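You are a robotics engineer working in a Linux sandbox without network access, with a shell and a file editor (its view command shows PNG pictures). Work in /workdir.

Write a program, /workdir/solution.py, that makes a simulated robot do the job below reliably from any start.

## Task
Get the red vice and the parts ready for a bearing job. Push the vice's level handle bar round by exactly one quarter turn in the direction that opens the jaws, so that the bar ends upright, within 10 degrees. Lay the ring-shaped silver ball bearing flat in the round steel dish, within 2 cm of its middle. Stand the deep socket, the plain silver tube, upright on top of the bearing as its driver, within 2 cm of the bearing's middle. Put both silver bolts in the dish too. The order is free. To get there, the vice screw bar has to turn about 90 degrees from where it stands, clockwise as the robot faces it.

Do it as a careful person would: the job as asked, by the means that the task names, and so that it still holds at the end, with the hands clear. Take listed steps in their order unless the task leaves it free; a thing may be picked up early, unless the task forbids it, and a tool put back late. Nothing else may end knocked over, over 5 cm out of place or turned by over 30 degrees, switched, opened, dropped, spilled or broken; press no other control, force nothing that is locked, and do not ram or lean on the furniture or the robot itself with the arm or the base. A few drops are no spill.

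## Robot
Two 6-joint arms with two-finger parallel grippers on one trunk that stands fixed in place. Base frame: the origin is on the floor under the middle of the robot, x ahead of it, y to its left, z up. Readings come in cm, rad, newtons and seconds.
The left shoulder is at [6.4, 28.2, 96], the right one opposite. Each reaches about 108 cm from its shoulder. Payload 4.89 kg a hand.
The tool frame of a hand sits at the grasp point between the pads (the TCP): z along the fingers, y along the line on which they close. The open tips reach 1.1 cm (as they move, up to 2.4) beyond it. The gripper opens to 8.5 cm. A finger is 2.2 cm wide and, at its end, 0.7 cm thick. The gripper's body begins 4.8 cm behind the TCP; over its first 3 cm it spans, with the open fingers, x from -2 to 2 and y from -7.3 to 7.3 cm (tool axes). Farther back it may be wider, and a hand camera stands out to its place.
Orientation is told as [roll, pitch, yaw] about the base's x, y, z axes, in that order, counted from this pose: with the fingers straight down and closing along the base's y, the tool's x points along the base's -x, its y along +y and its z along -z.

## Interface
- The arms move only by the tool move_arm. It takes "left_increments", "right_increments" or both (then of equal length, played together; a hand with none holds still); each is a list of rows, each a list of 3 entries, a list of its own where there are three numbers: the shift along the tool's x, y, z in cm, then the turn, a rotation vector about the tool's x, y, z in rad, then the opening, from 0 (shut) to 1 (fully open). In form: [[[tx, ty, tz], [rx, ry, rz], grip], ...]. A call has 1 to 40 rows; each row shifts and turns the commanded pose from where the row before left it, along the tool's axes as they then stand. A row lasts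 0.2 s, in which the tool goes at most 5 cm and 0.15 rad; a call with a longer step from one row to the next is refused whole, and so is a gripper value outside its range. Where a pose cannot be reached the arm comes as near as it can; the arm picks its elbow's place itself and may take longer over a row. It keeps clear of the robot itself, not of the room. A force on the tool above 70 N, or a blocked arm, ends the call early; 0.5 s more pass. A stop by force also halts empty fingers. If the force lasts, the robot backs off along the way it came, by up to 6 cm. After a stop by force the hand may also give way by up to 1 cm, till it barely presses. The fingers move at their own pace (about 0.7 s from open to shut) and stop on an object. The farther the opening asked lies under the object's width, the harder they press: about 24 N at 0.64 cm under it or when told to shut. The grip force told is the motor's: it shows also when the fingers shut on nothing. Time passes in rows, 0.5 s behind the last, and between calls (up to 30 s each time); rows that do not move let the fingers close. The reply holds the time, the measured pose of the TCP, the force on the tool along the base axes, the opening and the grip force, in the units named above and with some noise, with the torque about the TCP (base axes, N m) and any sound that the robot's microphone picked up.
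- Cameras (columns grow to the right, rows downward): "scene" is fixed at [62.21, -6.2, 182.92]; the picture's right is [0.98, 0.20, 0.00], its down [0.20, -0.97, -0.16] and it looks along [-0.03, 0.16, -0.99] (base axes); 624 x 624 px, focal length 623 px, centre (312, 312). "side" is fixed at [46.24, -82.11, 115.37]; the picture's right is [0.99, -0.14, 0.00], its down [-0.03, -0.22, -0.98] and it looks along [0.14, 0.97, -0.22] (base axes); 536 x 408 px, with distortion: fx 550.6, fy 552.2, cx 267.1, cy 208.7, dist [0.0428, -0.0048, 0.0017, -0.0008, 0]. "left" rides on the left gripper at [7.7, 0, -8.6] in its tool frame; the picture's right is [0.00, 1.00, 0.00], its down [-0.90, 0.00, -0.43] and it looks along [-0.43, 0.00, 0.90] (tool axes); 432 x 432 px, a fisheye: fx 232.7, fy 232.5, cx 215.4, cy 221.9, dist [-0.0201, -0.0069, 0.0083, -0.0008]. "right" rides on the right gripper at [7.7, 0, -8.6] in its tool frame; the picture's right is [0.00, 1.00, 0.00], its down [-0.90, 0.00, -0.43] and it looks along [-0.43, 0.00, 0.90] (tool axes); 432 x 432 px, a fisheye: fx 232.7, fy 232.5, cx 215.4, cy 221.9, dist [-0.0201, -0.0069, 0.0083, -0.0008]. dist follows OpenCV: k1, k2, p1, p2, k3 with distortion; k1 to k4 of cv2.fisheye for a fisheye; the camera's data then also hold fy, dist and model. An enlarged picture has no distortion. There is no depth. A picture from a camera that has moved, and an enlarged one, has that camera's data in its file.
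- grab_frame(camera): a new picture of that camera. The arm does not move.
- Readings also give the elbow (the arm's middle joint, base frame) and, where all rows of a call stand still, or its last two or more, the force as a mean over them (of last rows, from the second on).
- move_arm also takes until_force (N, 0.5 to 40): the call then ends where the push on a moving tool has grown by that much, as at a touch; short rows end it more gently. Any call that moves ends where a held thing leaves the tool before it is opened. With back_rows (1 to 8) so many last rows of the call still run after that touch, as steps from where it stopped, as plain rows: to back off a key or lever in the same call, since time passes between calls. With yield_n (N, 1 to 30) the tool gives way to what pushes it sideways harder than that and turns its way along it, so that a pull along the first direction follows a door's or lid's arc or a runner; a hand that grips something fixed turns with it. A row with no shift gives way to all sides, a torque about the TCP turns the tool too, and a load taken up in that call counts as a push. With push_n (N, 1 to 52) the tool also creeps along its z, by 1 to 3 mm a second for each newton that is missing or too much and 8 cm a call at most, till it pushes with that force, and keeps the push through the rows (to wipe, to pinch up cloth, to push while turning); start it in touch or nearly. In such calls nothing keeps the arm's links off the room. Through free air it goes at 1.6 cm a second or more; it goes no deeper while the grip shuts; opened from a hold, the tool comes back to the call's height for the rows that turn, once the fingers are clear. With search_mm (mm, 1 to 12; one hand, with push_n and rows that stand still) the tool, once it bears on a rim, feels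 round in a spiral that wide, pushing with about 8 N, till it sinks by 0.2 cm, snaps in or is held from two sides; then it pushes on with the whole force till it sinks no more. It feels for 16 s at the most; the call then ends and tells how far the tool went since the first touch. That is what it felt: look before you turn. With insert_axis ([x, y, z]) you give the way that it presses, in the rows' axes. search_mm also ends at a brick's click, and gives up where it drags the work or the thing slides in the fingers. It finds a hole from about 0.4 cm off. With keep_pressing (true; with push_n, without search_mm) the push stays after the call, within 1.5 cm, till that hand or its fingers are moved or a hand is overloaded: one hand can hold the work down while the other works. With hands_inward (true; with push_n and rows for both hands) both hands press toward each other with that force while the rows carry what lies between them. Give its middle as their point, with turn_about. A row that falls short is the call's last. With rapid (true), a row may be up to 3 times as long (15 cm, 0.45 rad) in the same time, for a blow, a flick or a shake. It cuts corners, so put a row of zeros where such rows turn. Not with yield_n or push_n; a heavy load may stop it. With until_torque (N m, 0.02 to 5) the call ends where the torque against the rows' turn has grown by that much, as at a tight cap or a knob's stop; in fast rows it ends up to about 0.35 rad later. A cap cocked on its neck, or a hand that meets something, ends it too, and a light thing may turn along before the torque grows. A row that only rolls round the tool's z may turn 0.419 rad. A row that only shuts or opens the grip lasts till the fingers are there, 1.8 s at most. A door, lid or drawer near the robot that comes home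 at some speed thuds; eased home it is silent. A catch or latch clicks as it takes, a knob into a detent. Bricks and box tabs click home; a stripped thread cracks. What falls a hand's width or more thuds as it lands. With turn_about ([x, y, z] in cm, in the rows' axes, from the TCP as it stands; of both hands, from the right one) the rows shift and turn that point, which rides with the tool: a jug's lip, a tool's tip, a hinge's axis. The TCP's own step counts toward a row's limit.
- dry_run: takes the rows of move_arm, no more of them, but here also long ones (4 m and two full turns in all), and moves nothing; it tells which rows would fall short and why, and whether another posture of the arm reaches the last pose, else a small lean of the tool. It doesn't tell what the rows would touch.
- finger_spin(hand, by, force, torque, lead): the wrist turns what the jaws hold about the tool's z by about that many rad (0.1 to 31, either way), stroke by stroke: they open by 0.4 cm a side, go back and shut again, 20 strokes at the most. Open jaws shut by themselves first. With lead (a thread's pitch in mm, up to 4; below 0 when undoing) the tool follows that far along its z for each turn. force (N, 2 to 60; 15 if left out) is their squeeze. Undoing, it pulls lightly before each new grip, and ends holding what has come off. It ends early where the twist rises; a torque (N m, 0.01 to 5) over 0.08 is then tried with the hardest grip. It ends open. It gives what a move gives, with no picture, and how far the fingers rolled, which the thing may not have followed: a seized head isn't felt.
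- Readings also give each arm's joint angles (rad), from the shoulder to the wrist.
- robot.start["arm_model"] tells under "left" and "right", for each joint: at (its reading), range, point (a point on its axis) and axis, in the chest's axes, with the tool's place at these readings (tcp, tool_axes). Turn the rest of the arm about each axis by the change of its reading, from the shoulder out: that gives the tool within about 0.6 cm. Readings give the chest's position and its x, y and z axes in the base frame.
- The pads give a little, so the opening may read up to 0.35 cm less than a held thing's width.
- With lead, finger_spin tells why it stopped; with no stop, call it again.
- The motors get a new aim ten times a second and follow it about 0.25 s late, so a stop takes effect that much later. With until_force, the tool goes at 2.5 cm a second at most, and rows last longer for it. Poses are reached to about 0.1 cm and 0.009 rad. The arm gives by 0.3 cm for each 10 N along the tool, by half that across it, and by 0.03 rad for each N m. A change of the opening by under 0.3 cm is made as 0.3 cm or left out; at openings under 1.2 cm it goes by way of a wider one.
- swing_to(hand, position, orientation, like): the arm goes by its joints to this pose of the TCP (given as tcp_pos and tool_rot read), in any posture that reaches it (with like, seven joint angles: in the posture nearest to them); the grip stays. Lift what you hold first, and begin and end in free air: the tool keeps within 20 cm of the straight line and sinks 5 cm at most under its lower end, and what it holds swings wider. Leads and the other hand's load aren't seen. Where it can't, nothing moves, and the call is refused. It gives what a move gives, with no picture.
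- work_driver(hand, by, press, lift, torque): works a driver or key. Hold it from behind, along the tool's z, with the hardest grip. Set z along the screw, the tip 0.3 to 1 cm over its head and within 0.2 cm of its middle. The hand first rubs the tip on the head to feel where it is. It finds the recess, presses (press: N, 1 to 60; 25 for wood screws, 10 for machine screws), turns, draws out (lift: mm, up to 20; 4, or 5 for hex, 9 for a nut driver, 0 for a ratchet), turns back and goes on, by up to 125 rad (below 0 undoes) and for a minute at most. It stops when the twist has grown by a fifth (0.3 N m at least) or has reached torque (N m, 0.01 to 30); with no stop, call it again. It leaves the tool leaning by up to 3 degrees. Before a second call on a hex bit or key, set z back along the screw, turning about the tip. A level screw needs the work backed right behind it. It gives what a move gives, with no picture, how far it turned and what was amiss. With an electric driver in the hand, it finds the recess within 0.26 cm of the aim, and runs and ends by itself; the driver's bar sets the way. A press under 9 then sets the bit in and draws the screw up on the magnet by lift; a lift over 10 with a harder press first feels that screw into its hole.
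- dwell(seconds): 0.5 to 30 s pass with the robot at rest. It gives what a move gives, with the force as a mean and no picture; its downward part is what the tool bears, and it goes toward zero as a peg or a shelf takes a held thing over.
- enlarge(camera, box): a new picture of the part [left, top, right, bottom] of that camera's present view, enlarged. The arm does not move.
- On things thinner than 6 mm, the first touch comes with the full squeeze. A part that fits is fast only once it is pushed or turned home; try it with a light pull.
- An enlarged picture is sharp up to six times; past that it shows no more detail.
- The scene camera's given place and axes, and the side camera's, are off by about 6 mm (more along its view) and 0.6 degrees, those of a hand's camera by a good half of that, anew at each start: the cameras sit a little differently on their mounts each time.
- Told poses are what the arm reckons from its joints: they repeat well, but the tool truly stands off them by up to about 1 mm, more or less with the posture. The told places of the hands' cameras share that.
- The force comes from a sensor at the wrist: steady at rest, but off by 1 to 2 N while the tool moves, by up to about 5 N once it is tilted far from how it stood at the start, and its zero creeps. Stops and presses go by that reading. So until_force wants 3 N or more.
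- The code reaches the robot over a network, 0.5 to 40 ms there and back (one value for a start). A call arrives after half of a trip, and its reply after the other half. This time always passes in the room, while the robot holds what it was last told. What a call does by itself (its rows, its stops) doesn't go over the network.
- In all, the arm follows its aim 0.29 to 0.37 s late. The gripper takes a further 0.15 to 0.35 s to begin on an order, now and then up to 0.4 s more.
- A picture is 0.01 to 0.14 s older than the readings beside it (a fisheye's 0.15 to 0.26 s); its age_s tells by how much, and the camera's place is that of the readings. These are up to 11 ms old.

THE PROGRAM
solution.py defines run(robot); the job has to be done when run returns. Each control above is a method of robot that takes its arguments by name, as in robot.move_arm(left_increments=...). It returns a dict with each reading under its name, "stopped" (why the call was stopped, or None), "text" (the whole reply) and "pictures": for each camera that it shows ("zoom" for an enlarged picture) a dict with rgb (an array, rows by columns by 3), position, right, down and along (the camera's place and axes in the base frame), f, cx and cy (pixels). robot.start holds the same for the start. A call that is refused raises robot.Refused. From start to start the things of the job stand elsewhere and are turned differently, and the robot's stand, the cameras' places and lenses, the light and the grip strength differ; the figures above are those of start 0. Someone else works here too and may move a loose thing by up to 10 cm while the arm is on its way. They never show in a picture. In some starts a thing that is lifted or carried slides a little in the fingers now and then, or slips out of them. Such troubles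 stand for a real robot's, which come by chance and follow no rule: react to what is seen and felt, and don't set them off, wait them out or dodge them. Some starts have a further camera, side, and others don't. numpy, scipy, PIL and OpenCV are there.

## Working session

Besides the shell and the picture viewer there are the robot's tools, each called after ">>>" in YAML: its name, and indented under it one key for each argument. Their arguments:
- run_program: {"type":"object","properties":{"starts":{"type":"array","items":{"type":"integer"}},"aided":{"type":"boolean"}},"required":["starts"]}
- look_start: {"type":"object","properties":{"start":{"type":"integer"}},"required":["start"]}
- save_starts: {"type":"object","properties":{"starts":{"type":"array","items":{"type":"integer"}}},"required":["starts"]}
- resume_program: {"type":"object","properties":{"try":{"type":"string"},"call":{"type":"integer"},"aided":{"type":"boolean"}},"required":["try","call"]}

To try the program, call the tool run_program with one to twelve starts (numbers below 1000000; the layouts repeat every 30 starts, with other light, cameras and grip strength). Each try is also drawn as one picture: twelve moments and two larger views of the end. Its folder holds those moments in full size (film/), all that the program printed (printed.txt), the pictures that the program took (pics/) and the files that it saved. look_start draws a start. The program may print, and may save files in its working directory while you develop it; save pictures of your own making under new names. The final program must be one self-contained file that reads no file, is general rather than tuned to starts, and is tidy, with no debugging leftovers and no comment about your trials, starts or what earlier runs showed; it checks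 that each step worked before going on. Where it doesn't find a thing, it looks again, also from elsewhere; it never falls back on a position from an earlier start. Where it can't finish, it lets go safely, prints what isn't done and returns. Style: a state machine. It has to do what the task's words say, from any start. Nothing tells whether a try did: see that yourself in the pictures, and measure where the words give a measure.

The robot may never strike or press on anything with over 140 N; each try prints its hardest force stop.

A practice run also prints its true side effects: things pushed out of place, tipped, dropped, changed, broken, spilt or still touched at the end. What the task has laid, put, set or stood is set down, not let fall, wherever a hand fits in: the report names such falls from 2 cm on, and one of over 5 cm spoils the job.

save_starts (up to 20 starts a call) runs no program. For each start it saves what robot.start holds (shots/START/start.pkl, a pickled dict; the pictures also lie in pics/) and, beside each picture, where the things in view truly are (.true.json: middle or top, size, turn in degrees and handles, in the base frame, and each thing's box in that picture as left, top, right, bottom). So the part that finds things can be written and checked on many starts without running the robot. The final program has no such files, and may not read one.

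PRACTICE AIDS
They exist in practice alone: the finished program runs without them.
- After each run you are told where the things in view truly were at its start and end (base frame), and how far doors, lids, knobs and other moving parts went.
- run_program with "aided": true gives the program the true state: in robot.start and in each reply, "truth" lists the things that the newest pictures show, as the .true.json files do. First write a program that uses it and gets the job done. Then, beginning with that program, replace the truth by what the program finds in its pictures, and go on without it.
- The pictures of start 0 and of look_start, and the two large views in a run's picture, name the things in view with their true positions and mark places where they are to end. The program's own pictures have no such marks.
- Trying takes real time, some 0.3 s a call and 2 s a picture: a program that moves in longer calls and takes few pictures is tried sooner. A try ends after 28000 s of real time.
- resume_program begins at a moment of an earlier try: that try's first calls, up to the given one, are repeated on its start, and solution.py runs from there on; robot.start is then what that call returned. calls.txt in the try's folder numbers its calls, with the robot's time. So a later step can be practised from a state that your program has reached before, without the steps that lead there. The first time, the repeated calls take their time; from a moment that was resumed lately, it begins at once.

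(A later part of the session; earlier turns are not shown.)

```bash
cd /workdir; cat src/30_world.py
```

```text
# ---------------------------------------------------------------------------------------------
# What stands on the bench

def corner_distance(*excess):
    """Signed distance to a solid, from how far a point is outside it along each of its axes."""
    outside = np.sqrt(sum(np.maximum(e, 0) ** 2 for e in excess))
    return outside + np.minimum(np.maximum.reduce(excess), 0)


@dataclass(eq=False)
class Part:
    """A loose part. Its axis points up if it stands, to the head if it is a bolt, and to the lower end if it leans."""
    kind: str
    centre: np.ndarray
    axis: np.ndarray
    score: float = 1.0
    covered: bool = False  # a bearing with the socket on it
    mouth_seen: bool = False  # a fallen socket whose axis is known to point to its open end

    @classmethod
    def resting(cls, kind, place, axis=UP):
        part = cls(kind, place, axis)
        return replace(part, centre=place + part.rest_height * UP)

    @property
    def lying(self):
        return abs(self.axis[2]) < 0.7

    @property
    def fallen(self):
        return self.kind == "socket" and self.lying

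    @property
    def leaning(self):
        return self.lying and bool(abs(self.axis[2]) > 0.3)

    @property
    def looks(self):
        return "fallen" if self.fallen else self.kind

    @property
    def width(self):
        return 2 * {"bearing": BEARING_RADIUS, "socket": SOCKET_RADIUS, "bolt": SHANK_RADIUS}[self.kind]

    @property
    def rest_height(self):
        """Height of its middle above what it rests on."""
        _, half, radius = self.cylinders()[0]
        return BOLT_AXIS_HEIGHT if self.kind == "bolt" else half * abs(self.axis[2]) + radius * np.hypot(*self.axis[:2])

    def same_as(self, other):
        return self.looks == other.looks and apart(self.centre, other.centre) < 1.2

    def turned(self, angle):
        return replace(self, axis=Rotation.from_euler("z", angle).apply(self.axis))

    def cylinders(self):
        """Its shape: (middle along the axis, half length, radius) of each cylinder."""
        if self.kind == "bolt":
            return [(0, BOLT_LENGTH / 2, SHANK_RADIUS), ((BOLT_LENGTH - HEAD_LENGTH) / 2, HEAD_LENGTH / 2, HEAD_RADIUS)]
        return [(0, (BEARING_HEIGHT if self.kind == "bearing" else SOCKET_LENGTH) / 2, self.width / 2)]

    def distance(self, points):
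        offset = points - self.centre
        along = offset @ self.axis
        across = np.sqrt(np.maximum((offset ** 2).sum(-1) - along ** 2, 0))
        return np.minimum.reduce([corner_distance(abs(along - middle) - half, across - radius)
                                  for middle, half, radius in self.cylinders()])

    def surface(self):
        """Points spread over its surface."""
        first, second = np.linalg.svd(self.axis[None])[2][1:]
        points = []
        for middle, half, radius in self.cylinders():
            along, turn = combinations(np.linspace(middle - half, middle + half, 2 + int(half)),
                                       np.linspace(0, 2 * np.pi, 4 + int(6 * radius), endpoint=False))
            points.append(np.outer(along, self.axis)
                          + radius * (np.outer(np.cos(turn), first) + np.outer(np.sin(turn), second)))
        return self.centre + np.concatenate(points)

    def features(self, eye):
        """What it shows to the eye: groups of sharp edges, and groups of broad bright streaks."""
        axis, half = self.axis, self.cylinders()[0][1]
        start, end = self.centre - half * axis, self.centre + half * axis
        if self.kind == "bearing":
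            pairs = [(BEARING_RADIUS, 1.65)] + [(1.25, 0.85)] * (not self.covered)
            return [np.concatenate([ring(end, axis, radius) for radius in pair]) for pair in pairs], []
        if self.kind == "bolt":
            neck = end - HEAD_LENGTH * axis
            crest = ring(start, axis, SHANK_RADIUS, eye - self.centre, 0.8)
            thread = np.concatenate([crest + np.r_[shift, 0, 0, 0] for shift in np.linspace(0, neck - start, 30)])
            head = np.r_[rims(neck, end, 0.9, eye), flanks(neck, end, 0.9, eye)]
            return [thread, head], np.array_split(line(start, neck), 2)
        if self.lying:
            ends = [ring(centre, axis, SOCKET_RADIUS, eye - centre, 1.3) for centre in (start, end)]
            return ends + np.array_split(flanks(start, end, SOCKET_RADIUS, eye), 2), []
        return [ring(end, axis, SOCKET_RADIUS), ring(end, axis, SOCKET_RADIUS - 0.3)], []


@dataclass(eq=False)
class Dish:
    centre: np.ndarray  # of its foot
    score: float = 1.0
    rim_only: bool = False

    def features(self, _eye):
        rim = ring(self.centre + DISH_HEIGHT * UP, UP, DISH_RADIUS - 0.05)
        floor = ring(self.centre + (DISH_FLOOR_HEIGHT - 0.15) * UP, UP, DISH_FLOOR_RADIUS + 0.15)
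        return np.array_split(rim, 3) if self.rim_only else [rim, floor], []


@dataclass(eq=False)
class Vice:
    centre: np.ndarray  # of the bar
    heading: float  # of the screw, away from the robot
    angle: float = 0.0  # of the bar, clockwise from level
    score: float = 1.0

    def local(self, points):
        """Coordinates along the screw and to the left of it, and the height above the bench."""
        offset = points - self.centre
        return offset @ level(self.heading), offset @ level(self.heading + np.pi / 2), offset[..., 2] + BAR_HEIGHT

    def distance(self, points):
        along, left, height = self.local(points)
        return np.minimum.reduce([
            corner_distance(abs(along - (near + far) / 2) - (far - near) / 2, abs(left) - half, height - top)
            for near, far, half, top in VICE_BLOCKS])

    def bar_point(self, angle, left, up=0.0):
        """A point that turns with the bar: left and up from the hub while the bar is level."""
        across = left * np.cos(angle) - up * np.sin(angle)
        height = left * np.sin(angle) + up * np.cos(angle)
        return self.centre + np.multiply.outer(across, level(self.heading + np.pi / 2)) + np.multiply.outer(height, UP)

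    def features(self, eye):
        screw = HUB_RADIUS * level(self.heading)
        hub = self.centre - screw, self.centre + screw, HUB_RADIUS, eye
        rods = [flanks(*self.bar_point(self.angle, side * np.array([1.8, BAR_HALF_LENGTH - 0.8])), BAR_RADIUS, eye)
                for side in (-1, 1)]
        ends = self.bar_point(self.angle, BAR_HALF_LENGTH * np.array([-1, 1]))
        knobs = [ring(end, unit(eye - end), 0.6) for end in ends]
        return rods + [np.concatenate([flanks(*hub), rims(*hub), *knobs])], []


@dataclass(eq=False)
class Clutter:
    """Distances to everything else that stands tall on the bench, on a 1 cm grid."""
    corner: np.ndarray
    distances: np.ndarray

    def distance(self, points):
        cells = np.moveaxis(points - self.corner, -1, 0)
        within = ndimage.map_coordinates(self.distances, cells, order=1, mode="nearest")
        return corner_distance(within, cells[2] - self.distances.shape[2] + 1)


@dataclass(eq=False)
class World:
    """What is known of the bench and the things on it."""
    bench: float = None  # height of its top
    outline: np.ndarray = None  # polygon within which it is known to be
    vice: Vice = None
    clutter: Clutter = None
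    dish: np.ndarray = None  # the middle of its foot
    parts: list = field(default_factory=list)

    def of_kind(self, kind):
        return [part for part in self.parts if part.kind == kind]

    def first(self, kind):
        return next(iter(self.of_kind(kind)), None)

    def missing(self):
        return [kind for kind, count in WANTED.items() if len(self.of_kind(kind)) < count]

    def in_dish(self, point):
        return self.dish is not None and apart(point, self.dish) < DISH_RADIUS - 0.5

    def ground(self, point):
        """The place on the bench, or on the dish's floor, under a point."""
        return np.r_[point[:2], self.bench + DISH_FLOOR_HEIGHT * self.in_dish(point)]

    def inside_edge(self, point):
        return cv2.pointPolygonTest(self.outline, (float(point[0]), float(point[1])), True)

    def dish_distance(self, points):
        radius, height = apart(points, self.dish), points[..., 2] - self.bench
        slope = np.arctan2(DISH_RADIUS - 0.2 - DISH_FLOOR_RADIUS, DISH_HEIGHT - DISH_FLOOR_HEIGHT)
        inner = (DISH_FLOOR_RADIUS - radius) * np.cos(slope) + (height - DISH_FLOOR_HEIGHT) * np.sin(slope)
        return np.maximum(inner, corner_distance(radius - DISH_RADIUS, height - DISH_HEIGHT))

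    def distance(self, points):
        """Distance to the nearest thing on the bench. Each counts as solid down to the bench."""
        gaps = np.full(points.shape[:-1], 50.0)
        for thing in [self.vice, self.clutter] + self.parts:
            if thing is not None:
                gaps = np.minimum(gaps, thing.distance(points))
        return gaps if self.dish is None else np.minimum(gaps, self.dish_distance(points))


# ---------------------------------------------------------------------------------------------
# The gripper and the arms

def tip_reach(opening):
    """How far the fingertips stand beyond the TCP."""
    return np.sqrt(5.75 ** 2 - (opening / 2 - 0.55) ** 2) - 3.3


def tip_drop(axes, opening):
    """How far the lowest corner of the fingertips hangs under the point midway between them."""
    return 1.1 * abs(axes[..., 2, 0]) + (opening / 2 + 0.7) * abs(axes[..., 2, 1])


@lru_cache
def gripper_shape(opening):
    """Balls [x, y, z, radius] in the tool frame that cover the gripper; on the fingers they are points."""
    half, tip = opening / 2, tip_reach(opening)
    knuckle, elbow = (half + 3.2, tip - 4.1, 1.4), (6.7, -6.0 - 0.3 * opening, 1.4)
    outlines = [  # corners (y, z, half width in x), spacing, points across, radius
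        ([(half, tip, 1.1), (half + 0.7, tip, 1.1), (half + 1.25, tip - 0.75, 1.1), knuckle], 0.5, 5, 0.0),
        ([(half, tip - 0.9, 1.1), (half, tip - 3.5, 1.1)], 1.0, 2, 0.0),
        ([(half + 0.6, tip - 4.0, 1.5), (1.3, -7.4, 1.5)], 1.2, 2, 0.6),
        ([knuckle, elbow], 1.0, 3, 0.2)]
    balls = []
    for corners, spacing, across, radius in outlines:
        for a, b in zip(corners, corners[1:]):
            for y, z, x in np.linspace(a, b, 2 + int(np.linalg.norm(np.subtract(a, b)) / spacing)):
                balls += [(share * x, side * y, z, radius) for share in np.linspace(-1, 1, across) for side in (-1, 1)]
    balls += [(x, y, -5.4, 0.8) for x in (-1.2, 1.2) for y in (-1.5, 0, 1.5)]  # palm
    balls += [(3.2 * np.cos(a), 3.2 * np.sin(a), -9.9, 1.0) for a in np.arange(12) * np.pi / 6]  # body
    balls += [(0, 0, z, 4.5) for z in (-13, -16, -19)]
    balls += [(-4.5, y, z, 1.2) for y in (-1.7, 0, 1.7) for z in (-8.3, -10.5)]  # connector box
    balls += [(8.2, 0, -9.6, 2.4), (5.3, 0, -11.4, 1.3)]  # camera
    return np.unique(np.round(balls, 3), axis=0)


def path(stations, step):
    """Poses through the stations, a row apart."""
    poses = [stations[0]]
    for station in stations[1:]:
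        change = station - poses[-1]
        count = max(1.0, np.linalg.norm(change[:3]) / step, abs(change[3:]).sum() / 0.13)
        poses += list(np.linspace(poses[-1], station, int(np.ceil(count)) + 1)[1:])
    return np.array(poses)


class Link:
    """The robot and its latest readings."""

    def __init__(self, robot):
        self.robot, self.reading = robot, robot.start

    def move(self, **arguments):
        self.reading = self.robot.move_arm(**arguments)
        return self.reading["stopped"]


class Arm:
    UPPER, FORE, OFFSET, WRIST, HAND = 42.5, 39.2, 13.3, 10.0, 24.2  # link lengths
    LINK_RADIUS, FORE_BULK = 5.0, 1.6  # of the balls that cover the links, and what the forearm needs more underneath
    STRETCH = 81.4  # farthest from shoulder to wrist with the elbow still a little bent

    def __init__(self, link, name):
        self.link, self.name, self.side = link, name, 1 if name == "left" else -1
        start = link.robot.start
        self.base = np.add(start["chest position"], start["arm_model"][name]["point"][0])
        self.park = np.r_[self.base + [44, 0, 18], 0, 0, 0]
        self.grip = 1.0

    @property
    def width(self):
        return self.link.reading[self.name + "_width"]

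    @property
    def pose(self):
        """The measured pose, its yaw counted through the turn of the last joint."""
        reading = self.link.reading
        pose = np.r_[reading[self.name + "_tcp_pos"], reading[self.name + "_tool_rot"]]
        joints = reading[self.name + "_joint angles"]
        yaw = self.side * (joints[6] - joints[0])
        pose[5] = yaw + wrapped(pose[5] - yaw)
        return pose

    def unwound(self, poses):
        """The poses with each yaw counted within half a turn of the arm's own heading."""
        poses = np.array(poses, float)
        ahead = heading_of(poses[..., :3] - self.base) + 0.15 * self.side
        poses[..., 5] = ahead + wrapped(poses[..., 5] - ahead)
        return poses

    def posture(self, poses, spare=0.0):
        """For each pose: whether the arm reaches it with so much to spare, and balls that cover its links there."""
        axes = axes_of(poses)
        tool = axes[:, :, 2]
        outer = poses[:, :3] - self.HAND * tool
        heading = heading_of(outer - self.base) + self.side * np.arcsin(
            np.minimum(self.OFFSET / apart(outer, self.base), 1))
        ahead, normal = level(heading), level(heading + np.pi / 2)
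        link = np.cross(tool, normal)
        link /= np.linalg.norm(link, axis=1, keepdims=True)
        inner = outer - self.WRIST * link
        end = inner + self.side * self.OFFSET * normal
        out, up = ((end - self.base) * ahead).sum(1), end[:, 2] - self.base[2]
        stretch = np.hypot(out, up)
        rise = np.arctan2(up, out) + np.arccos(np.clip(
            (stretch ** 2 + self.UPPER ** 2 - self.FORE ** 2) / (2 * stretch * self.UPPER), -1, 1))
        elbow = self.base + self.UPPER * (np.cos(rise)[:, None] * ahead + np.sin(rise)[:, None] * UP)
        twist = np.arctan2((link * axes[:, :, 1]).sum(1), -(link * axes[:, :, 0]).sum(1))
        reached = ((stretch < self.STRETCH - spare) & (stretch > 25) & (self.side * outer[:, 1] > -24)
                   & (abs(twist) < 2.8) & (abs(poses[:, 5] - heading) < 2.9))
        balls = [outer, outer + 4 * tool, (outer + inner) / 2, inner, inner - 2.5 * link, (inner + end) / 2,
                 end + 2.5 * self.side * normal]
        balls += [end + share * (elbow - end) - self.FORE_BULK * UP for share in np.arange(0, 0.7, 0.1)]
        return reached, np.stack(balls, 1)

    def clearance(self, world, poses, opening, load=None):
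        """Least gap between the things on the bench and the arm, its gripper and the load (points in
        the tool frame) at each pose; minus infinity where the arm doesn't reach."""
        reached, links = self.posture(poses)
        result = np.full(len(poses), -np.inf)
        shape = gripper_shape(opening)
        if load is not None:
            shape = np.r_[shape, np.c_[load, np.zeros(len(load))]]
        radii = np.r_[shape[:, 3], np.full(links.shape[1], self.LINK_RADIUS)]
        for batch in np.array_split(np.flatnonzero(reached), 1 + reached.sum() // 200):
            if len(batch):
                hand = poses[batch, None, :3] + shape[:, :3] @ axes_of(poses[batch]).transpose(0, 2, 1)
                points = np.concatenate([hand, links[batch]], 1)
                gaps = world.distance(points)
                gaps = np.where(radii > 0, np.minimum(gaps, points[..., 2] - world.bench), gaps)
                result[batch] = (gaps - radii).min(1)
        return result

    def move(self, *goals, step=4.0, touch=None):
        """Go through the goals and come to rest. With touch (N), stop where the tool meets that force.
        Returns why the move stopped early, or None."""
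        poses = path([self.pose, *goals], step)
        axes = axes_of(poses)
        rows = [[(axes[i].T @ (poses[i + 1, :3] - poses[i, :3])).tolist(),
                 Rotation.from_matrix(axes[i].T @ axes[i + 1]).as_rotvec().tolist(), self.grip]
                for i in range(len(poses) - 1)]
        rows += [[[0, 0, 0], [0, 0, 0], self.grip]] * 2
        options = {"until_force": touch} if touch else {}
        for first in range(0, len(rows), 40):
            stopped = self.link.move(**{self.name + "_increments": rows[first:first + 40]}, **options)
            if stopped:
                return stopped
        short = abs(self.pose - poses[-1])
        return "fell short" if short[:3].max() > 0.7 or short[3:].max() > 0.08 else None

    def open_to(self, opening):
        self.grip = min(1.0, opening / FULL_OPENING)
        self.link.move(**{self.name + "_increments": [[[0, 0, 0], [0, 0, 0], self.grip]] * 4})
```

```bash
cd /workdir; cat src/40_plan.py
```

```text
# ---------------------------------------------------------------------------------------------
# Planning grasps, set-downs and the ways between them

TIP_GAP = 0.2  # left under the fingertips where they take a low part
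SOCKET_GRIP_HEIGHT = 2.2  # of the fingertips above the foot of a standing socket
RELEASE_PLAY = 0.8  # by how much the fingers open to let go
HOVER = 7.0  # the hand looks from this far above a grasp or a set-down
CARRY_HEIGHT = 3.6  # of a held part above where it is taken or set down
ALL_ROUND = np.arange(24) * np.pi / 12  # the headings that are tried


class Style(Enum):
    """How a part is taken."""
    ACROSS = auto()  # by its sides, to be set down as it stood
    STAND_UP = auto()  # a fallen socket by its sides, to be turned upright
    ENDWISE = auto()  # a fallen socket by its ends, where there is no room beside it


def crowding(clearance):
    """The cost of a small clearance."""
    return np.where(clearance > 0.05, 1 / np.clip(clearance, 0.05, 2.0) - 0.5, np.inf)


@dataclass(eq=False)
class Hold:
    """A part in the fingers."""
    part: Part  # in the tool frame
    roll: float  # of the tool when the part is to be set down
    pitch: float

    @classmethod
    def taken(cls, part, pose, style):
        axes = axes_of(pose)
        held = replace(part, centre=(part.centre - pose[:3]) @ axes, axis=part.axis @ axes)
        return cls(held, pose[3], pose[4] + (style is Style.STAND_UP) * np.pi / 2)

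    @property
    def width(self):
        """How far the part keeps the fingers apart."""
        return SOCKET_LENGTH if abs(self.part.axis[1]) > 0.7 else self.part.width

    @property
    def down(self):
        """The way down in the tool frame when the part is to be set down."""
        return -UP @ axes_of([0, 0, 0, self.roll, self.pitch, 0])

    @property
    def slack(self):
        """How far a socket can slide down without leaving the fingers. The flat parts would drop out at once."""
        tips = np.array([0, 0, tip_reach(self.width)])
        return ((tips - self.part.surface()) @ self.down).max() if self.part.kind == "socket" else 0.0

    def load(self):
        """Points in the tool frame that cover the part, also if it has slid."""
        return np.concatenate([self.part.surface() + slide * self.down for slide in {0.0, 0.85 * self.slack}])

    def lifted(self, pose):
        """The pose raised to the height at which the part is carried."""
        return moved(pose, max(CARRY_HEIGHT, self.slack + 0.8) * UP)

    def part_at(self, pose):
        axes = axes_of(pose)
        return replace(self.part, centre=pose[:3] + axes @ self.part.centre, axis=axes @ self.part.axis)

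    def poses(self, places, yaws, rolls=None):
        """The poses that rest the part on these places, or the fingertips if they would get there first."""
        poses = np.zeros((len(yaws), 6))
        poses[:, 3], poses[:, 4], poses[:, 5] = self.roll if rolls is None else rolls, self.pitch, yaws
        axes = axes_of(poses)
        poses[:, :3] = places + self.part_at(poses[0]).rest_height * UP - axes @ self.part.centre
        tips = poses[:, 2] + axes[:, 2, 2] * tip_reach(self.width) - tip_drop(axes, self.width + RELEASE_PLAY)
        poses[:, 2] += np.maximum(places[:, 2] - tips, 0)
        return poses

    def yaw_for(self, heading):
        """The yaw of the tool at which a lying part has this heading."""
        return heading - heading_of(self.part_at(np.array([0, 0, 0, self.roll, self.pitch, 0])).axis)


@dataclass(eq=False)
class Move:
    """One part taken by one arm to the dish, or to a free place on the bench."""
    arm: Arm
    part: Part
    style: Style
    grasp: np.ndarray
    opening: float
    hold: Hold
    to_dish: bool
    place: np.ndarray
    cost: float
    replans: int = 0


@dataclass(eq=False)
class Planner:
    world: World
    arms: list
    failures: list = field(default_factory=list)  # poses at which a grasp or a set-down went wrong
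    spots: dict = field(default_factory=dict)  # what bolt_spots has worked out, by the dish's place and contents

    def without(self, *parts):
        """A planner for the bench as it would be without these parts."""
        return replace(self, world=replace(self.world, parts=[part for part in self.world.parts if part not in parts]))

    def nearest_first(self):
        return sorted(self.arms, key=lambda arm: apart(arm.base, self.world.dish))

    def dish_arm(self):
        return self.nearest_first()[0]

    def costs(self, arm, poses, opening, load=None):
        """The cost of working at each pose, coming straight down from above it."""
        cost = np.full(len(poses), np.inf)
        above = arm.posture(poses, 0.5)[0] & arm.posture(poses + [0, 0, HOVER, 0, 0, 0], 0.5)[0]
        if above.any():
            cost[above] = crowding(arm.clearance(self.world, poses[above], opening, load))
        for failure in self.failures:
            cost += 6 * ((apart(poses, failure) < 1.5) & (abs(wrapped(poses[:, 3:] - failure[3:])).max(1) < 0.2))
        return cost + 0.05 * wrapped(poses[:, 5] - heading_of(poses[:, :3] - arm.base)) ** 2

    def grasps(self, arm, part, style):
        """Ways to take a part, as (cost, pose, opening), the cheapest for each lean of the tool."""
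        pitches, ends = np.radians(np.arange(-35, 31, 5)), heading_of(np.array([part.axis, -part.axis]))
        width, lowest = part.width, part.centre[2] - part.rest_height + TIP_GAP  # lowest: of the fingertips
        if style is Style.STAND_UP:  # from its open end, which then comes up
            yaws = ends[1:] if part.mouth_seen else ends
            roll, pitch, yaw, along = combinations([0], np.radians([-45, -40, -35, -30]), yaws, [0])
        elif style is Style.ENDWISE:
            roll, pitch, yaw, along = combinations([0], pitches, ends + np.pi / 2, [0])
            width, lowest = SOCKET_LENGTH, part.centre[2]
        elif part.lying:
            roll, pitch, yaw, along = combinations(np.radians(np.arange(-12, 13, 4)), pitches, ends, [0, -0.7, -1.4])
            lowest = max(lowest, part.centre[2] - 0.7)
        else:
            roll, pitch, yaw, along = combinations([0], pitches, ALL_ROUND, [0])
        effort = 8 * pitch ** 2 * (style is not Style.STAND_UP) + 60 * roll ** 2 + abs(along)
        poses = np.c_[np.zeros((len(yaw), 3)), roll, pitch, yaw]
        axes = axes_of(poses)
        tool = axes[:, :, 2]
        points = part.centre + np.outer(along, part.axis) - 0.9 * level(heading_of(tool)) * (style is Style.STAND_UP)
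        best = {}
        for play, risk in ((1.7, 0), (0.9, 1.5)):
            tips = lowest + tip_drop(axes, width + play)
            if part.kind == "socket" and not part.lying:
                tips = part.centre[2] - part.rest_height + SOCKET_GRIP_HEIGHT
                points[:, 2] = tips + 1.3
            poses[:, :3] = points + tool * ((tips - points[:, 2]) / tool[:, 2] - tip_reach(width))[:, None]
            poses = arm.unwound(poses)
            costs = self.costs(arm, poses, width + play) + effort + risk
            for cost, pose in zip(costs, poses.copy()):
                lean = (pose[3], pose[4], part.lying and level(pose[5]) @ part.axis > 0)
                if cost < best.get(lean, [np.inf])[0]:
                    best[lean] = (cost, pose, width + play)
        return sorted(best.values(), key=lambda grasp: grasp[0])

    def bearing_ways(self):
        """The cheapest ways to lay the bearing: their costs, and the points that it and the fingertips then take up."""
        arm, bearing = self.dish_arm(), Part.resting("bearing", self.world.ground(self.world.dish))
        pitch, yaw = combinations(np.radians(np.arange(-35, 36, 5)), ALL_ROUND)
        poses, opening = np.c_[np.zeros((len(yaw), 4)), pitch, yaw], bearing.width + RELEASE_PLAY
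        poses[:, :3] = bearing.centre - axes_of(poses)[:, :, 2] * (tip_reach(bearing.width) - 0.2)
        among_bolts = self.without(*self.world.of_kind("bearing"), *self.world.of_kind("socket"))
        costs = among_bolts.costs(arm, arm.unwound(poses), opening) + 8 * pitch ** 2
        count = len(ALL_ROUND)
        best = np.argmin(costs.reshape(-1, count), 0) * count + np.arange(count)  # the best pitch for each yaw
        tips = gripper_shape(opening)[gripper_shape(opening)[:, 2] > tip_reach(opening) - 2, :3]
        points = [np.r_[pose[:3] + tips @ axes_of(pose).T, bearing.surface()] for pose in poses[best]]
        return costs[best], np.array(points)

    def bolt_spots(self):
        """Places and headings for a bolt round the middle of the dish, and what laying the bearing would then cost."""
        world = self.world
        key = (*world.dish, *(part for part in world.parts if world.in_dish(part.centre)))
        if key not in self.spots:
            side, out, along, flip = combinations(ALL_ROUND, [2.8, 3.1, 3.5, 3.9, 4.3], [-0.8, 0, 0.8], [-1, 1])
            headings = side + flip * np.pi / 2
            places = world.ground(world.dish) + out[:, None] * level(side) + along[:, None] * level(headings)
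            costs, points = self.bearing_ways()
            gaps = [Part.resting("bolt", place, level(heading)).distance(points).min(1)
                    for place, heading in zip(places, headings)]
            costs = np.minimum((costs + crowding(np.array(gaps) - 0.1)).min(1), 30)
            keep = costs < costs.min() + 15
            self.spots[key] = places[keep], headings[keep], costs[keep] - costs.min()
        return self.spots[key]

    def bolt_places(self, hold):
        """Where the bolt leaves the bearing room; if need be with the tool rolled, or from a little above the floor."""
        places, headings, costs = self.bolt_spots()
        index, roll, lift = combinations(range(len(places)), np.radians(np.arange(-24, 25, 6)), [0, 0.6])
        index = index.astype(int)
        poses = hold.poses(places[index], hold.yaw_for(headings[index]), roll)
        poses[:, 2] += lift
        return poses, costs[index] + 6 * (roll - hold.roll) ** 2 + 8 * lift

    def bearing_places(self, hold):
        """In the middle of the dish, or a little off it if that gives the fingers room."""
        yaw, off, towards = combinations(ALL_ROUND, [0, 0.4, 0.8], ALL_ROUND[::3])
        keep = (off > 0) | (towards == 0)
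        places = self.world.dish + DISH_FLOOR_HEIGHT * UP + level(towards[keep]) * off[keep, None]
        return hold.poses(places, yaw[keep]), 3 * off[keep]

    def socket_places(self, hold):
        top = self.world.first("bearing").centre + BEARING_HEIGHT / 2 * UP
        return hold.poses(np.tile(top, (len(ALL_ROUND), 1)), ALL_ROUND), 0

    def free_places(self, arms, count, near):
        """Open places on the bench that these arms reach with ease, and their costs, the cheapest first."""
        world = self.world
        low, high = world.outline.min(0), world.outline.max(0)
        places = combinations(np.arange(low[0], high[0], 2), np.arange(low[1], high[1], 2), [world.bench]).T
        inside = np.array([world.inside_edge(place) for place in places])
        room = np.minimum.reduce([inside, world.distance(places + UP), world.clutter.distance(places + UP) - 4,
                                  apart(places, world.dish) - DISH_RADIUS])
        costs = 0.8 * np.maximum(9 - room, 0) + 0.03 * apart(places, near)
        for arm in arms:
            costs += 0.4 * np.maximum(apart(places, arm.base) - 86, 0) + np.maximum(-18 - arm.side * places[:, 1], 0)
        order = [i for i in np.argsort(costs) if room[i] > 4][:count]
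        return places[order], costs[order]

    def bench_places(self, arm, hold, near):
        """Where the arm nearest to the dish can take the part on: a bolt along that arm, a fallen socket across it
        or, if its open end is known, with that towards it."""
        places, costs = self.free_places({arm, self.dish_arm()}, 25, near)
        if not len(places):
            return np.zeros((0, 6)), 0
        index, turn = combinations(range(len(places)), ALL_ROUND[::2])
        places, costs = places[index.astype(int)], costs[index.astype(int)]
        yaws = turn
        if hold.part_at(np.array([0, 0, 0, hold.roll, hold.pitch, 0])).lying:
            yaws = hold.yaw_for(heading_of(places - self.dish_arm().base) + turn)
            amiss = np.sin(turn) if hold.part.kind == "bolt" else np.cos(turn / 2 if hold.part.mouth_seen else turn)
            costs = costs + 2 * amiss ** 2
        return hold.poses(places, yaws), costs

    def set_down(self, arm, hold, to_dish, near, limit=np.inf):
        """The cheapest pose in which to set the held part down and its cost; None and the limit if none costs less."""
        planner = self
        if not to_dish:
            poses, effort = self.bench_places(arm, hold, near)
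        elif hold.part.kind == "socket":
            poses, effort = self.socket_places(hold)
            planner = self.without(*self.world.of_kind("bearing"))
        else:
            poses, effort = self.bolt_places(hold) if hold.part.kind == "bolt" else self.bearing_places(hold)
        poses, best = arm.unwound(poses), None
        effort = effort + 0.1 * abs(poses[:, 5] - near[5])
        for batch in np.array_split(np.argsort(effort), 1 + len(poses) // 300):
            if not len(batch) or effort[batch[0]] >= limit:
                break
            costs = planner.costs(arm, poses[batch], hold.width + RELEASE_PLAY, hold.part.surface()) + effort[batch]
            if costs.min() < limit:
                best, limit = poses[batch[np.argmin(costs)]], costs.min()
        return best, limit

    def best_move(self, arm, part, to_dish, style, limit):
        """The cheapest move of this kind, if it costs less than the limit."""
        best, others = None, self.without(part)
        for cost, grasp, opening in others.grasps(arm, part, style)[:30]:
            if cost + 0.5 >= limit:
                break
            hold = Hold.taken(part, grasp, style)
            place, more = others.set_down(arm, hold, to_dish, grasp, limit - cost)
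            if place is not None and others.route(arm, hold.lifted(grasp), hold.lifted(place), hold.width, hold.load()):
                limit = cost + more
                best = Move(arm, part, style, grasp, opening, hold, to_dish, place, limit)
        return best

    def cost_after(self, move):
        """The cost of going on from where a move leaves its part: into the dish, or upright if it has fallen."""
        part, least = move.hold.part_at(move.place), np.inf
        style = Style.STAND_UP if part.fallen else Style.ACROSS
        for arm in self.nearest_first():
            onward = self.without(move.part).best_move(arm, part, not part.fallen, style, least)
            least = onward.cost if onward else least
        return least

    def plan(self, part, to_dish):
        """The best next move for a part: onto the bench, or to the dish, be it by way of the bench."""
        if part.fallen:  # each way: straight into the dish or not, style, extra cost
            ways = [(False, Style.STAND_UP, 0)] * (not self.world.in_dish(part.centre))
            ways += [(False, Style.ACROSS, 10)] + [(False, Style.ENDWISE, 13)] * (not part.leaning)
        else:
            ways = [(True, Style.ACROSS, 0)] * to_dish + [(False, Style.ACROSS, 3)]
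        best, limit = None, np.inf
        for (direct, style, extra), arm in product(ways, self.nearest_first()):
            move = self.best_move(arm, part, direct, style, limit - extra)
            if move:
                cost = move.cost + extra + (self.cost_after(move) if to_dish and not direct else 0)
                best, limit = (move, cost) if cost < limit else (best, limit)
        return best

    def route(self, arm, start, goal, opening, load=None):
        """Poses from the start to the goal, each raised no more than keeps it clear of things.
        A load stays over the bench. None if there is no safe way."""
        margin, step = (4.0, 3.5) if load is None else (1.3, 2.0)
        middle = (start + goal) / 2
        vias = [moved(middle, 12 * level(heading)) * [1, 1, 1, 0, 0, 1] for heading in np.arange(4) * np.pi / 2]
        best, least = None, np.inf
        for via in [middle] + [via for via in vias if load is None or self.world.inside_edge(via) > 5]:
            cost = 0.25 * apart(via, middle)
            if cost >= least:
                continue
            way = path([start, via, goal], step)
            heights, gaps = way[:, 2].copy(), arm.clearance(self.world, way, opening, load)
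            low = np.flatnonzero(gaps < margin)
            for _ in range(45):
                higher = arm.clearance(self.world, way[low] + [0, 0, 0.7, 0, 0, 0], opening, load)
                low, higher = low[np.isfinite(higher)], higher[np.isfinite(higher)]
                way[low, 2], gaps[low] = way[low, 2] + 0.7, higher
                low = low[higher < margin]
                if not len(low):
                    break
            eased = way.copy()
            eased[:, 2] = np.maximum(way[:, 2], ndimage.maximum_filter1d(way[:, 2] * (way[:, 2] > heights), 3))
            way = np.where(arm.posture(eased)[0][:, None], eased, way)
            worst = gaps[1:-1].min()
            cost += (way[:, 2] - heights).max() + 10 * max(margin - worst, 0)
            if worst > 0.3 and cost < least:
                best, least = [*way, goal], cost
        return best
```

```bash
cd /workdir; cat src/50_eyes.py
```

```text
# ---------------------------------------------------------------------------------------------
# Finding things in pictures

LEAST_SCORE = {"bolt": 0.28, "bearing": 0.33, "socket": 0.45, "fallen": 0.38}  # of a match that may be the part
SURE_SCORE = {"bolt": 0.42, "bearing": 0.45, "socket": 0.62, "fallen": 1.0}  # of a match that ends the search for it
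UPSET_IN_DISH = [("bearing", 0.3)] + [("socket", np.pi / 2 + lean) for lean in (0, 0.25, 0.5)]  # kind, its tilt


def direction_field(image, bright_only):
    """The direction in which the picture's lines run, its angle doubled so that opposite directions are
    alike: a vector of length 1 on a clear line, and 0 where there is none."""
    xx, yy, xy = (cv2.Sobel(image, -1, *order).reshape(*image.shape[:2], -1) for order in ((2, 0), (0, 2), (1, 1)))
    bend = np.minimum(xx + yy, 0) if bright_only else xx + yy
    direction = cv2.GaussianBlur(np.stack([(yy - xx) * bend, -2 * xy * bend], -1).sum(2), (0, 0), 1.3)
    strength = cv2.GaussianBlur((xx * xx + yy * yy + 2 * xy * xy).sum(2), (0, 0), 1.3)
    return direction / (strength[..., None] + 0.1)


def search(view, guesses, half, count=1, fine=False, plane=np.eye(3)):
    """The best matches of a thing's features with the picture, within half (cm) of where the guesses put it.
    The guesses differ in how the thing is turned. It is moved along the first two axes of the plane."""
    features = [guess.features(view.position) for guess in guesses]
    centre, normal = guesses[0].centre, plane[2]
    origin = centre + normal * np.median((features[0][0][0][:, :3] - centre) @ normal)
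    scale = 2 * int(np.clip(0.6 * view.sharpness(origin), 3, 10))
    cells = scale if fine else scale // 2

    def thrown(points):
        return (view.on_plane(points, origin, normal) - origin) @ plane[:2].T

    def kernel(group):
        places = thrown(group[:, :3])
        x, y = (thrown(group[:, :3] + 0.01 * group[:, 3:]) - places).T
        lengths = np.hypot(x, y) + 1e-9
        weights = np.zeros((2 * size + 1, 2 * size + 1, 2), np.float32)
        index = np.clip(np.round(places[:, ::-1] * cells).astype(int) + size, 0, 2 * size)
        np.add.at(weights, tuple(index.T), (np.array([x * x - y * y, 2 * x * y]) / lengths / lengths.sum()).T)
        return weights

    reach = max(abs(thrown(group[:, :3])).max() for edges, _ in features for group in edges)
    size, half = int(min(reach, 15) * cells) + 1, int(np.ceil(half * cells))
    grid = grid_round(origin, (size + half) / cells, scale, plane)
    image = np.log(view.colours(grid, scale) + 15)
    sheen = 10 * cv2.GaussianBlur(image[..., 2], (0, 0), scale / 4)
    maps = [direction_field(image, False), direction_field(sheen, True)]
    maps = [lines * view.shows(grid)[..., None] for lines in maps]
    if not fine:
        maps = [cv2.pyrDown(lines) for lines in maps]
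    scores = []
    for kinds in features:
        matches = [cv2.matchTemplate(lines, kernel(group), cv2.TM_CCORR)
                   for lines, groups in zip(maps, kinds) for group in groups]
        scores.append(np.maximum(matches, 0).prod(0) ** (1 / len(matches)))
    best, turn = np.max(scores, 0), np.argmax(scores, 0)
    peaks = np.argwhere(best == ndimage.maximum_filter(best, 2 * cells + 1))
    peaks = peaks[np.argsort(-best[tuple(peaks.T)])[:count]]
    return [replace(guesses[turn[row, column]], score=best[row, column],
                    centre=centre + np.array([column - half, row - half]) @ plane[:2] / cells) for row, column in peaks]


def is_sure(part):
    return part.score > SURE_SCORE[part.looks]


def find_parts(view, guess, half, count=1, expected=False):
    """Parts like the guess that the view shows within half (cm) of it, the best first. They may be turned any way,
    unless the part is expected there as guessed: then a fainter match will do."""
    def turned(part, angles):
        return [part.turned(angle) for angle in np.radians(angles)] if part.axis[:2].any() else [part]

    if view is None:
        return []
    least = LEAST_SCORE[guess.looks] * (0.6 if expected else 1)
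    rough = search(view, turned(guess, range(-20, 21, 10) if expected else range(0, 360, 10)), half, count)
    found = [search(view, turned(part, range(-6, 7, 3)), 0.6, fine=True)[0] for part in rough if part.score > least / 2]
    return sorted((part for part in found if part.score > least), key=lambda part: -part.score)


def with_mouth(view, socket):
    """The fallen socket with its axis to its open end, from whether the end towards the camera is dark."""
    near = socket.axis * np.sign(socket.axis @ (view.position - socket.centre))
    face = grid_round(socket.centre + SOCKET_LENGTH / 2 * near, 0.5, 10, np.array([np.cross(UP, near), UP]))
    dark = np.median(view.colours(face, 10)) < 0.55 * np.median(view.colours(grid_round(socket.centre, 5, 4), 4))
    return replace(socket, axis=near if dark else -near, mouth_seen=True)


def colour_masks(view, marks):
    """Where a view shows wood, red paint and green paint, judged against its colour at marks on the bench."""
    image = np.log(cv2.GaussianBlur(view.rgb.astype(np.float32), (0, 0), 1) + 4)
    tint = image[..., :2] - image[..., 1:]
    columns, rows = np.round(view.pixels(marks[view.shows(marks)])).astype(int).T
    tint -= np.median(tint[rows, columns], 0)
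    brown = (tint[..., 0] > -0.13) & (tint[..., 0] < 0.35) & (tint[..., 1] > -0.15)
    green = ndimage.binary_dilation(ndimage.binary_opening(tint[..., 0] < -0.25), iterations=2)
    return {"wood": ndimage.binary_opening(brown, np.ones((3, 3))), "red": tint[..., 0] > 0.5,
            "green": ndimage.binary_fill_holes(green)}


class Overview:
    """Wide views of the bench from several places, the scene camera's first, sorted by colour."""

    def __init__(self, views, marks):
        self.views = [view for view in views if view.shows(marks).sum() > 20]
        self.masks = [colour_masks(view, marks) for view in self.views]
        self.marks, self.corner = marks, marks.min(0) + [-3, 1, 0]
        self.cells = self.corner + np.moveaxis(np.indices((65, 105, 30)), 0, -1)

    def votes(self, points, colour):
        """For each view: 1 where it shows that colour at a point, -1 where another, 0 where nothing."""
        return np.array([2 * view.shows(points, masks[colour]) - 1 * view.shows(points)
                         for view, masks in zip(self.views, self.masks)])

    def red_middle(self):
        """The middle of the largest red thing on the bench."""
        layer = self.cells[:, :, 5]
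        votes = self.votes(layer, "red")
        labels, count = ndimage.label(((votes > 0).sum(0) >= 2) & (votes.sum(0) > 0))
        return layer[labels == 1 + np.bincount(labels.ravel())[1:].argmax()].mean(0) if count else None

    def clutter(self, world):
        """Whatever else stands on the bench: it is where no grain was seen, and hides the wood from most views."""
        cells, height = self.cells, self.cells[..., 2] - world.bench
        known = (world.vice.distance(cells) < 2) | (apart(cells, world.dish) < DISH_RADIUS + 1.5)
        near_grain = KDTree(self.marks).query(cells[:, :, 0])[0] < 3.5
        no_grain = ndimage.distance_transform_edt(near_grain | known[:, :, 0]) < 4.5
        wood, green = self.votes(cells, "wood"), self.votes(cells, "green")
        low = (height < CLUTTER_HEIGHTS[1]) & ((wood < 0).sum(0) > np.maximum(1, 3 * (wood > 0).sum(0)))
        low &= (wood[0, ..., :1] <= 0) | (wood[..., :1].sum(0) <= 0)  # not where its foot is seen bare
        grinder = (height < GRINDER_HEIGHT) & (green > 0).any(0) & (green >= 0).all(0)
        solid = ndimage.binary_opening((low | grinder) & ~known & no_grain[..., None], np.ones((2, 4, 3)))
        labels, _ = ndimage.label(solid)
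        solid &= (np.bincount(labels.ravel())[labels] > 80) & np.isin(labels, labels[height < CLUTTER_HEIGHTS[0]])
        solid |= solid.any(2, keepdims=True) & (height < CLUTTER_HEIGHTS[0])
        solid = np.maximum.accumulate(solid[..., ::-1], 2)[..., ::-1]
        return Clutter(self.corner, ndimage.distance_transform_edt(~solid) - 0.5)


class Eyes:
    """The cameras, and the search for the things of the job."""
    TILE = 8.5  # half the side of a square of the bench that one enlarged picture covers
    FARTHEST = 108  # ahead of the robot that an arm can still pick things up

    def __init__(self, robot, arms, world):
        self.robot, self.arms, self.world = robot, {arm.name: arm for arm in arms}, world
        self.fixes = dict.fromkeys(Calibration.CAMERAS, np.zeros(6))
        self.blind = {"scene": None} | {name: self.gripper_mask(name) for name in self.arms}
        self.mistakes = []  # parts that a closer look did not bear out

    def start_pose(self, name):
        return np.r_[self.robot.start[name + "_tcp_pos"], self.robot.start[name + "_tool_rot"]]

    def gripper_mask(self, name):
        """The pixels of a hand's camera that its open gripper covers."""
        view, pose, shape = View(self.robot.start["pictures"][name]), self.start_pose(name), gripper_shape(FULL_OPENING)
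        mask = np.zeros(view.usable.shape, np.uint8)
        for point, radius in zip(pose[:3] + shape[:, :3] @ axes_of(pose).T, shape[:, 3]):
            if view.shows(point):
                pixel = np.round(view.pixels(point)).astype(int).tolist()
                cv2.circle(mask, pixel, int((radius + 0.6) * view.sharpness(point)), 1, -1)
        return mask > 0

    def view_of(self, camera, picture):
        """The view in one of the camera's whole pictures."""
        return View(picture, self.fixes[camera], self.blind[camera])

    def grab(self, camera):
        return self.robot.grab_frame(camera=camera)["pictures"][camera]

    def outlook(self, camera):
        """The camera's place and axes as they are now, without a new picture."""
        picture = dict(self.robot.start["pictures"][camera])
        if camera in self.arms:
            then, now = self.start_pose(camera), self.arms[camera].pose
            turn = axes_of(now) @ axes_of(then).T
            picture["position"] = now[:3] + turn @ (picture["position"] - then[:3])
            picture |= {axis: turn @ picture[axis] for axis in ("right", "down", "along")}
        return self.view_of(camera, picture)

    def zoom(self, camera, centre, radius, normal=UP):
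        """An enlarged view of a disc, or None if the camera doesn't see it."""
        view = self.outlook(camera)
        pixels = view.pixels(ring(centre, normal, radius)[:, :3])
        pixels = np.clip(pixels[pixels[:, 0] > -1e4], 0, view.usable.shape[::-1]).astype(int)
        if not len(pixels) or np.ptp(pixels, axis=0).min() < 20:
            return None
        box = [*pixels.min(0).tolist(), *pixels.max(0).tolist()]
        return View(self.robot.enlarge(camera=camera, box=box)["pictures"]["zoom"], self.fixes[camera])

    def faces(self, camera, point):
        """Whether the camera looks down on a point steeply enough to make out things there."""
        view = self.outlook(camera)
        return unit(view.position - point)[2] > 0.65 and view.shows(grid_round(point, 5, 0.4)).mean() > 0.3

    def vice_near(self, camera, red):
        """The vice, by its level bar on the robot's side of its red body."""
        guess = np.r_[red[:2] - [10, 0], self.world.bench + BAR_HEIGHT]
        view = self.zoom(camera, guess, 14)
        if view is None:
            return None
        vice = search(view, [Vice(guess, heading) for heading in np.radians(np.arange(-30, 31, 3))], 6)[0]
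        guesses = [replace(vice, heading=vice.heading + turn) for turn in np.radians(np.arange(-2, 3))]
        vice = search(view, guesses, 0.5, fine=True)[0]
        return vice if vice.score > 0.3 else None

    def bar_seen(self, camera):
        """The vice with its bar at the angle that a camera in front of it shows, or None."""
        vice = self.world.vice
        plane = np.array([level(vice.heading + np.pi / 2), UP, level(vice.heading)])
        view = self.zoom(camera, vice.centre, 9.5, plane[2])
        if view is None:
            return None
        guesses = [replace(vice, angle=angle) for angle in np.radians(np.arange(-30, 150, 4))]
        vice = search(view, guesses, 1.5, plane=plane)[0]
        guesses = [replace(vice, angle=vice.angle + turn) for turn in np.radians(np.arange(-3, 4))]
        vice = search(view, guesses, 0.5, fine=True, plane=plane)[0]
        return vice if vice.score > 0.25 else None

    def dish_near(self, view, place, half, least):
        if view is None:
            return None
        dish = search(view, [Dish(np.r_[place[:2], self.world.bench])], half)[0]
        dish = search(view, [dish], 0.6, fine=True)[0]
        return dish.centre if dish.score > least else None

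    def dish_candidates(self, camera):
        """Places worth a closer look for the dish: where it was last, then rings in a whole picture."""
        if self.world.dish is not None:
            yield self.world.dish
        view = self.view_of(camera, self.grab(camera))
        low, high = self.world.outline.min(0), self.world.outline.max(0)
        guess = Dish(np.r_[(low + high) / 2, self.world.bench], rim_only=True)
        yield from (dish.centre for dish in search(view, [guess], (high - low).max() / 2, 5))

    def find_dish(self, camera):
        for place in self.dish_candidates(camera):
            dish = self.dish_near(self.zoom(camera, place + 2 * UP, 10.5), place, 2, 0.4)
            if dish is not None:
                return dish
        return None

    def tiles(self):
        """The middles of squares that cover the bench."""
        low, high = self.world.outline.min(0) - 2, np.minimum(self.world.outline.max(0) + 2, [self.FARTHEST, np.inf])
        counts = np.ceil((high - low) / (2 * self.TILE)).astype(int)
        spans = [np.linspace(a + self.TILE, b - self.TILE, count) for a, b, count in zip(low, high, counts)]
        return list(combinations(*spans, [self.world.bench]).T)

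    def find_missing(self, camera, known):
        """Add missing parts to the world: from the dish, from where they were known and from all over the bench.
        A faint match, or an upset part, counts only if nothing better turns up."""
        world, taken, matches = self.world, [], []
        looks = [(world.ground(world.dish), DISH_FLOOR_RADIUS - 0.5)]
        looks += [(world.ground(part.centre), 5) for part in known if not world.in_dish(part.centre)]
        looks += [(tile, self.TILE + 0.5) for tile in self.tiles()]
        for place, half in looks:
            if world.missing() and self.faces(camera, place):
                view = self.zoom(camera, place + UP, 1.3 * half + 3)
                taken.append((view, place, half))
                for kind, axis in (("bearing", UP), ("socket", UP), ("bolt", level(0))):
                    matches += self.matches(view, Part.resting(kind, place, axis), half)
                    self.adopt([(part, seen_in) for part, seen_in in matches if is_sure(part)])
        for view, place, half in taken:
            for kind, tilt in UPSET_IN_DISH if place[2] > world.bench else [("socket", np.pi / 2)]:
                axis = np.array([np.sin(tilt), 0, np.cos(tilt)])
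                matches += self.matches(view, Part.resting(kind, place, axis), half)
        expected = [(part, view) for part, view in matches if any(part.same_as(other) for other in known)]
        self.adopt(expected)
        # From straight above, the socket on the bearing looks like its inner ring: the next camera has to tell.
        unclear = {part.kind for part, _ in expected if part.kind == "socket" and is_sure(part)}
        self.adopt([(part, view) for part, view in matches if part.kind not in unclear])

    def matches(self, view, guess, half):
        """Matches (part, view) within half (cm) of the guess, if a part of its kind is missing."""
        world = self.world
        in_dish = guess.centre[2] - guess.rest_height > world.bench + DISH_FLOOR_HEIGHT / 2
        found = find_parts(view, guess, half, 4) if guess.kind in world.missing() else []
        return [(part, view) for part in found if world.in_dish(part.centre) == in_dish]

    def adopt(self, matches):
        """Take the best believable matches for the missing parts."""
        world = self.world
        for part, view in sorted(matches, key=lambda match: -match[0].score):
            if part.kind in world.missing() and self.believable(part, view):
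                standing_in_dish = part.kind == "socket" and not part.lying and world.in_dish(part.centre)
                world.parts.append(self.on_bearing(part, view) if standing_in_dish else part)

    def believable(self, part, view):
        """Whether a match is on the bench, and not another thing's edges."""
        world = self.world
        if world.inside_edge(part.centre) < -8 or world.vice.distance(part.centre) < 0:
            return False
        if any(part.same_as(other) for other in self.mistakes):
            return False
        lower_end = part.centre + SOCKET_LENGTH / 2 * part.axis
        if part.fallen and world.in_dish(part.centre) and apart(lower_end, world.dish) > DISH_FLOOR_RADIUS - 0.3:
            return False
        if not is_sure(part):
            sight = part.centre + np.outer(np.arange(25), unit(view.position - part.centre))
            if world.vice.distance(sight).min() < 0.5 or world.clutter.distance(sight).min() < 2:
                return False
        if part.kind == "socket" and not part.lying:  # the bearing's inner ring looks like its top
            top = part.centre + SOCKET_LENGTH / 2 * UP
            return all(apart(view.on_plane(top, other.centre + BEARING_HEIGHT / 2 * UP), other.centre) > 0.8
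                       for other in world.of_kind("bearing"))
        for other in world.parts:
            if other.lying and part.lying and abs(other.axis @ part.axis) > 0.9 and other.distance(part.centre) < 0.2:
                return False
        return all(apart(other.centre, part.centre) > 1 for other in world.parts)

    def on_bearing(self, socket, view):
        """A socket seen standing in the dish, put on top of the bearing if that is under it."""
        world, top = self.world, socket.centre + SOCKET_LENGTH / 2 * UP
        raised = replace(socket, centre=view.on_plane(top, top + BEARING_HEIGHT * UP) - SOCKET_LENGTH / 2 * UP)
        if "bearing" in world.missing():
            guess = replace(Part.resting("bearing", world.ground(raised.centre)), covered=True)
            world.parts += find_parts(view, guess, 1.8)
        bearing = world.first("bearing")
        return raised if bearing and apart(bearing.centre, raised.centre) < BEARING_RADIUS + 0.3 else socket
```

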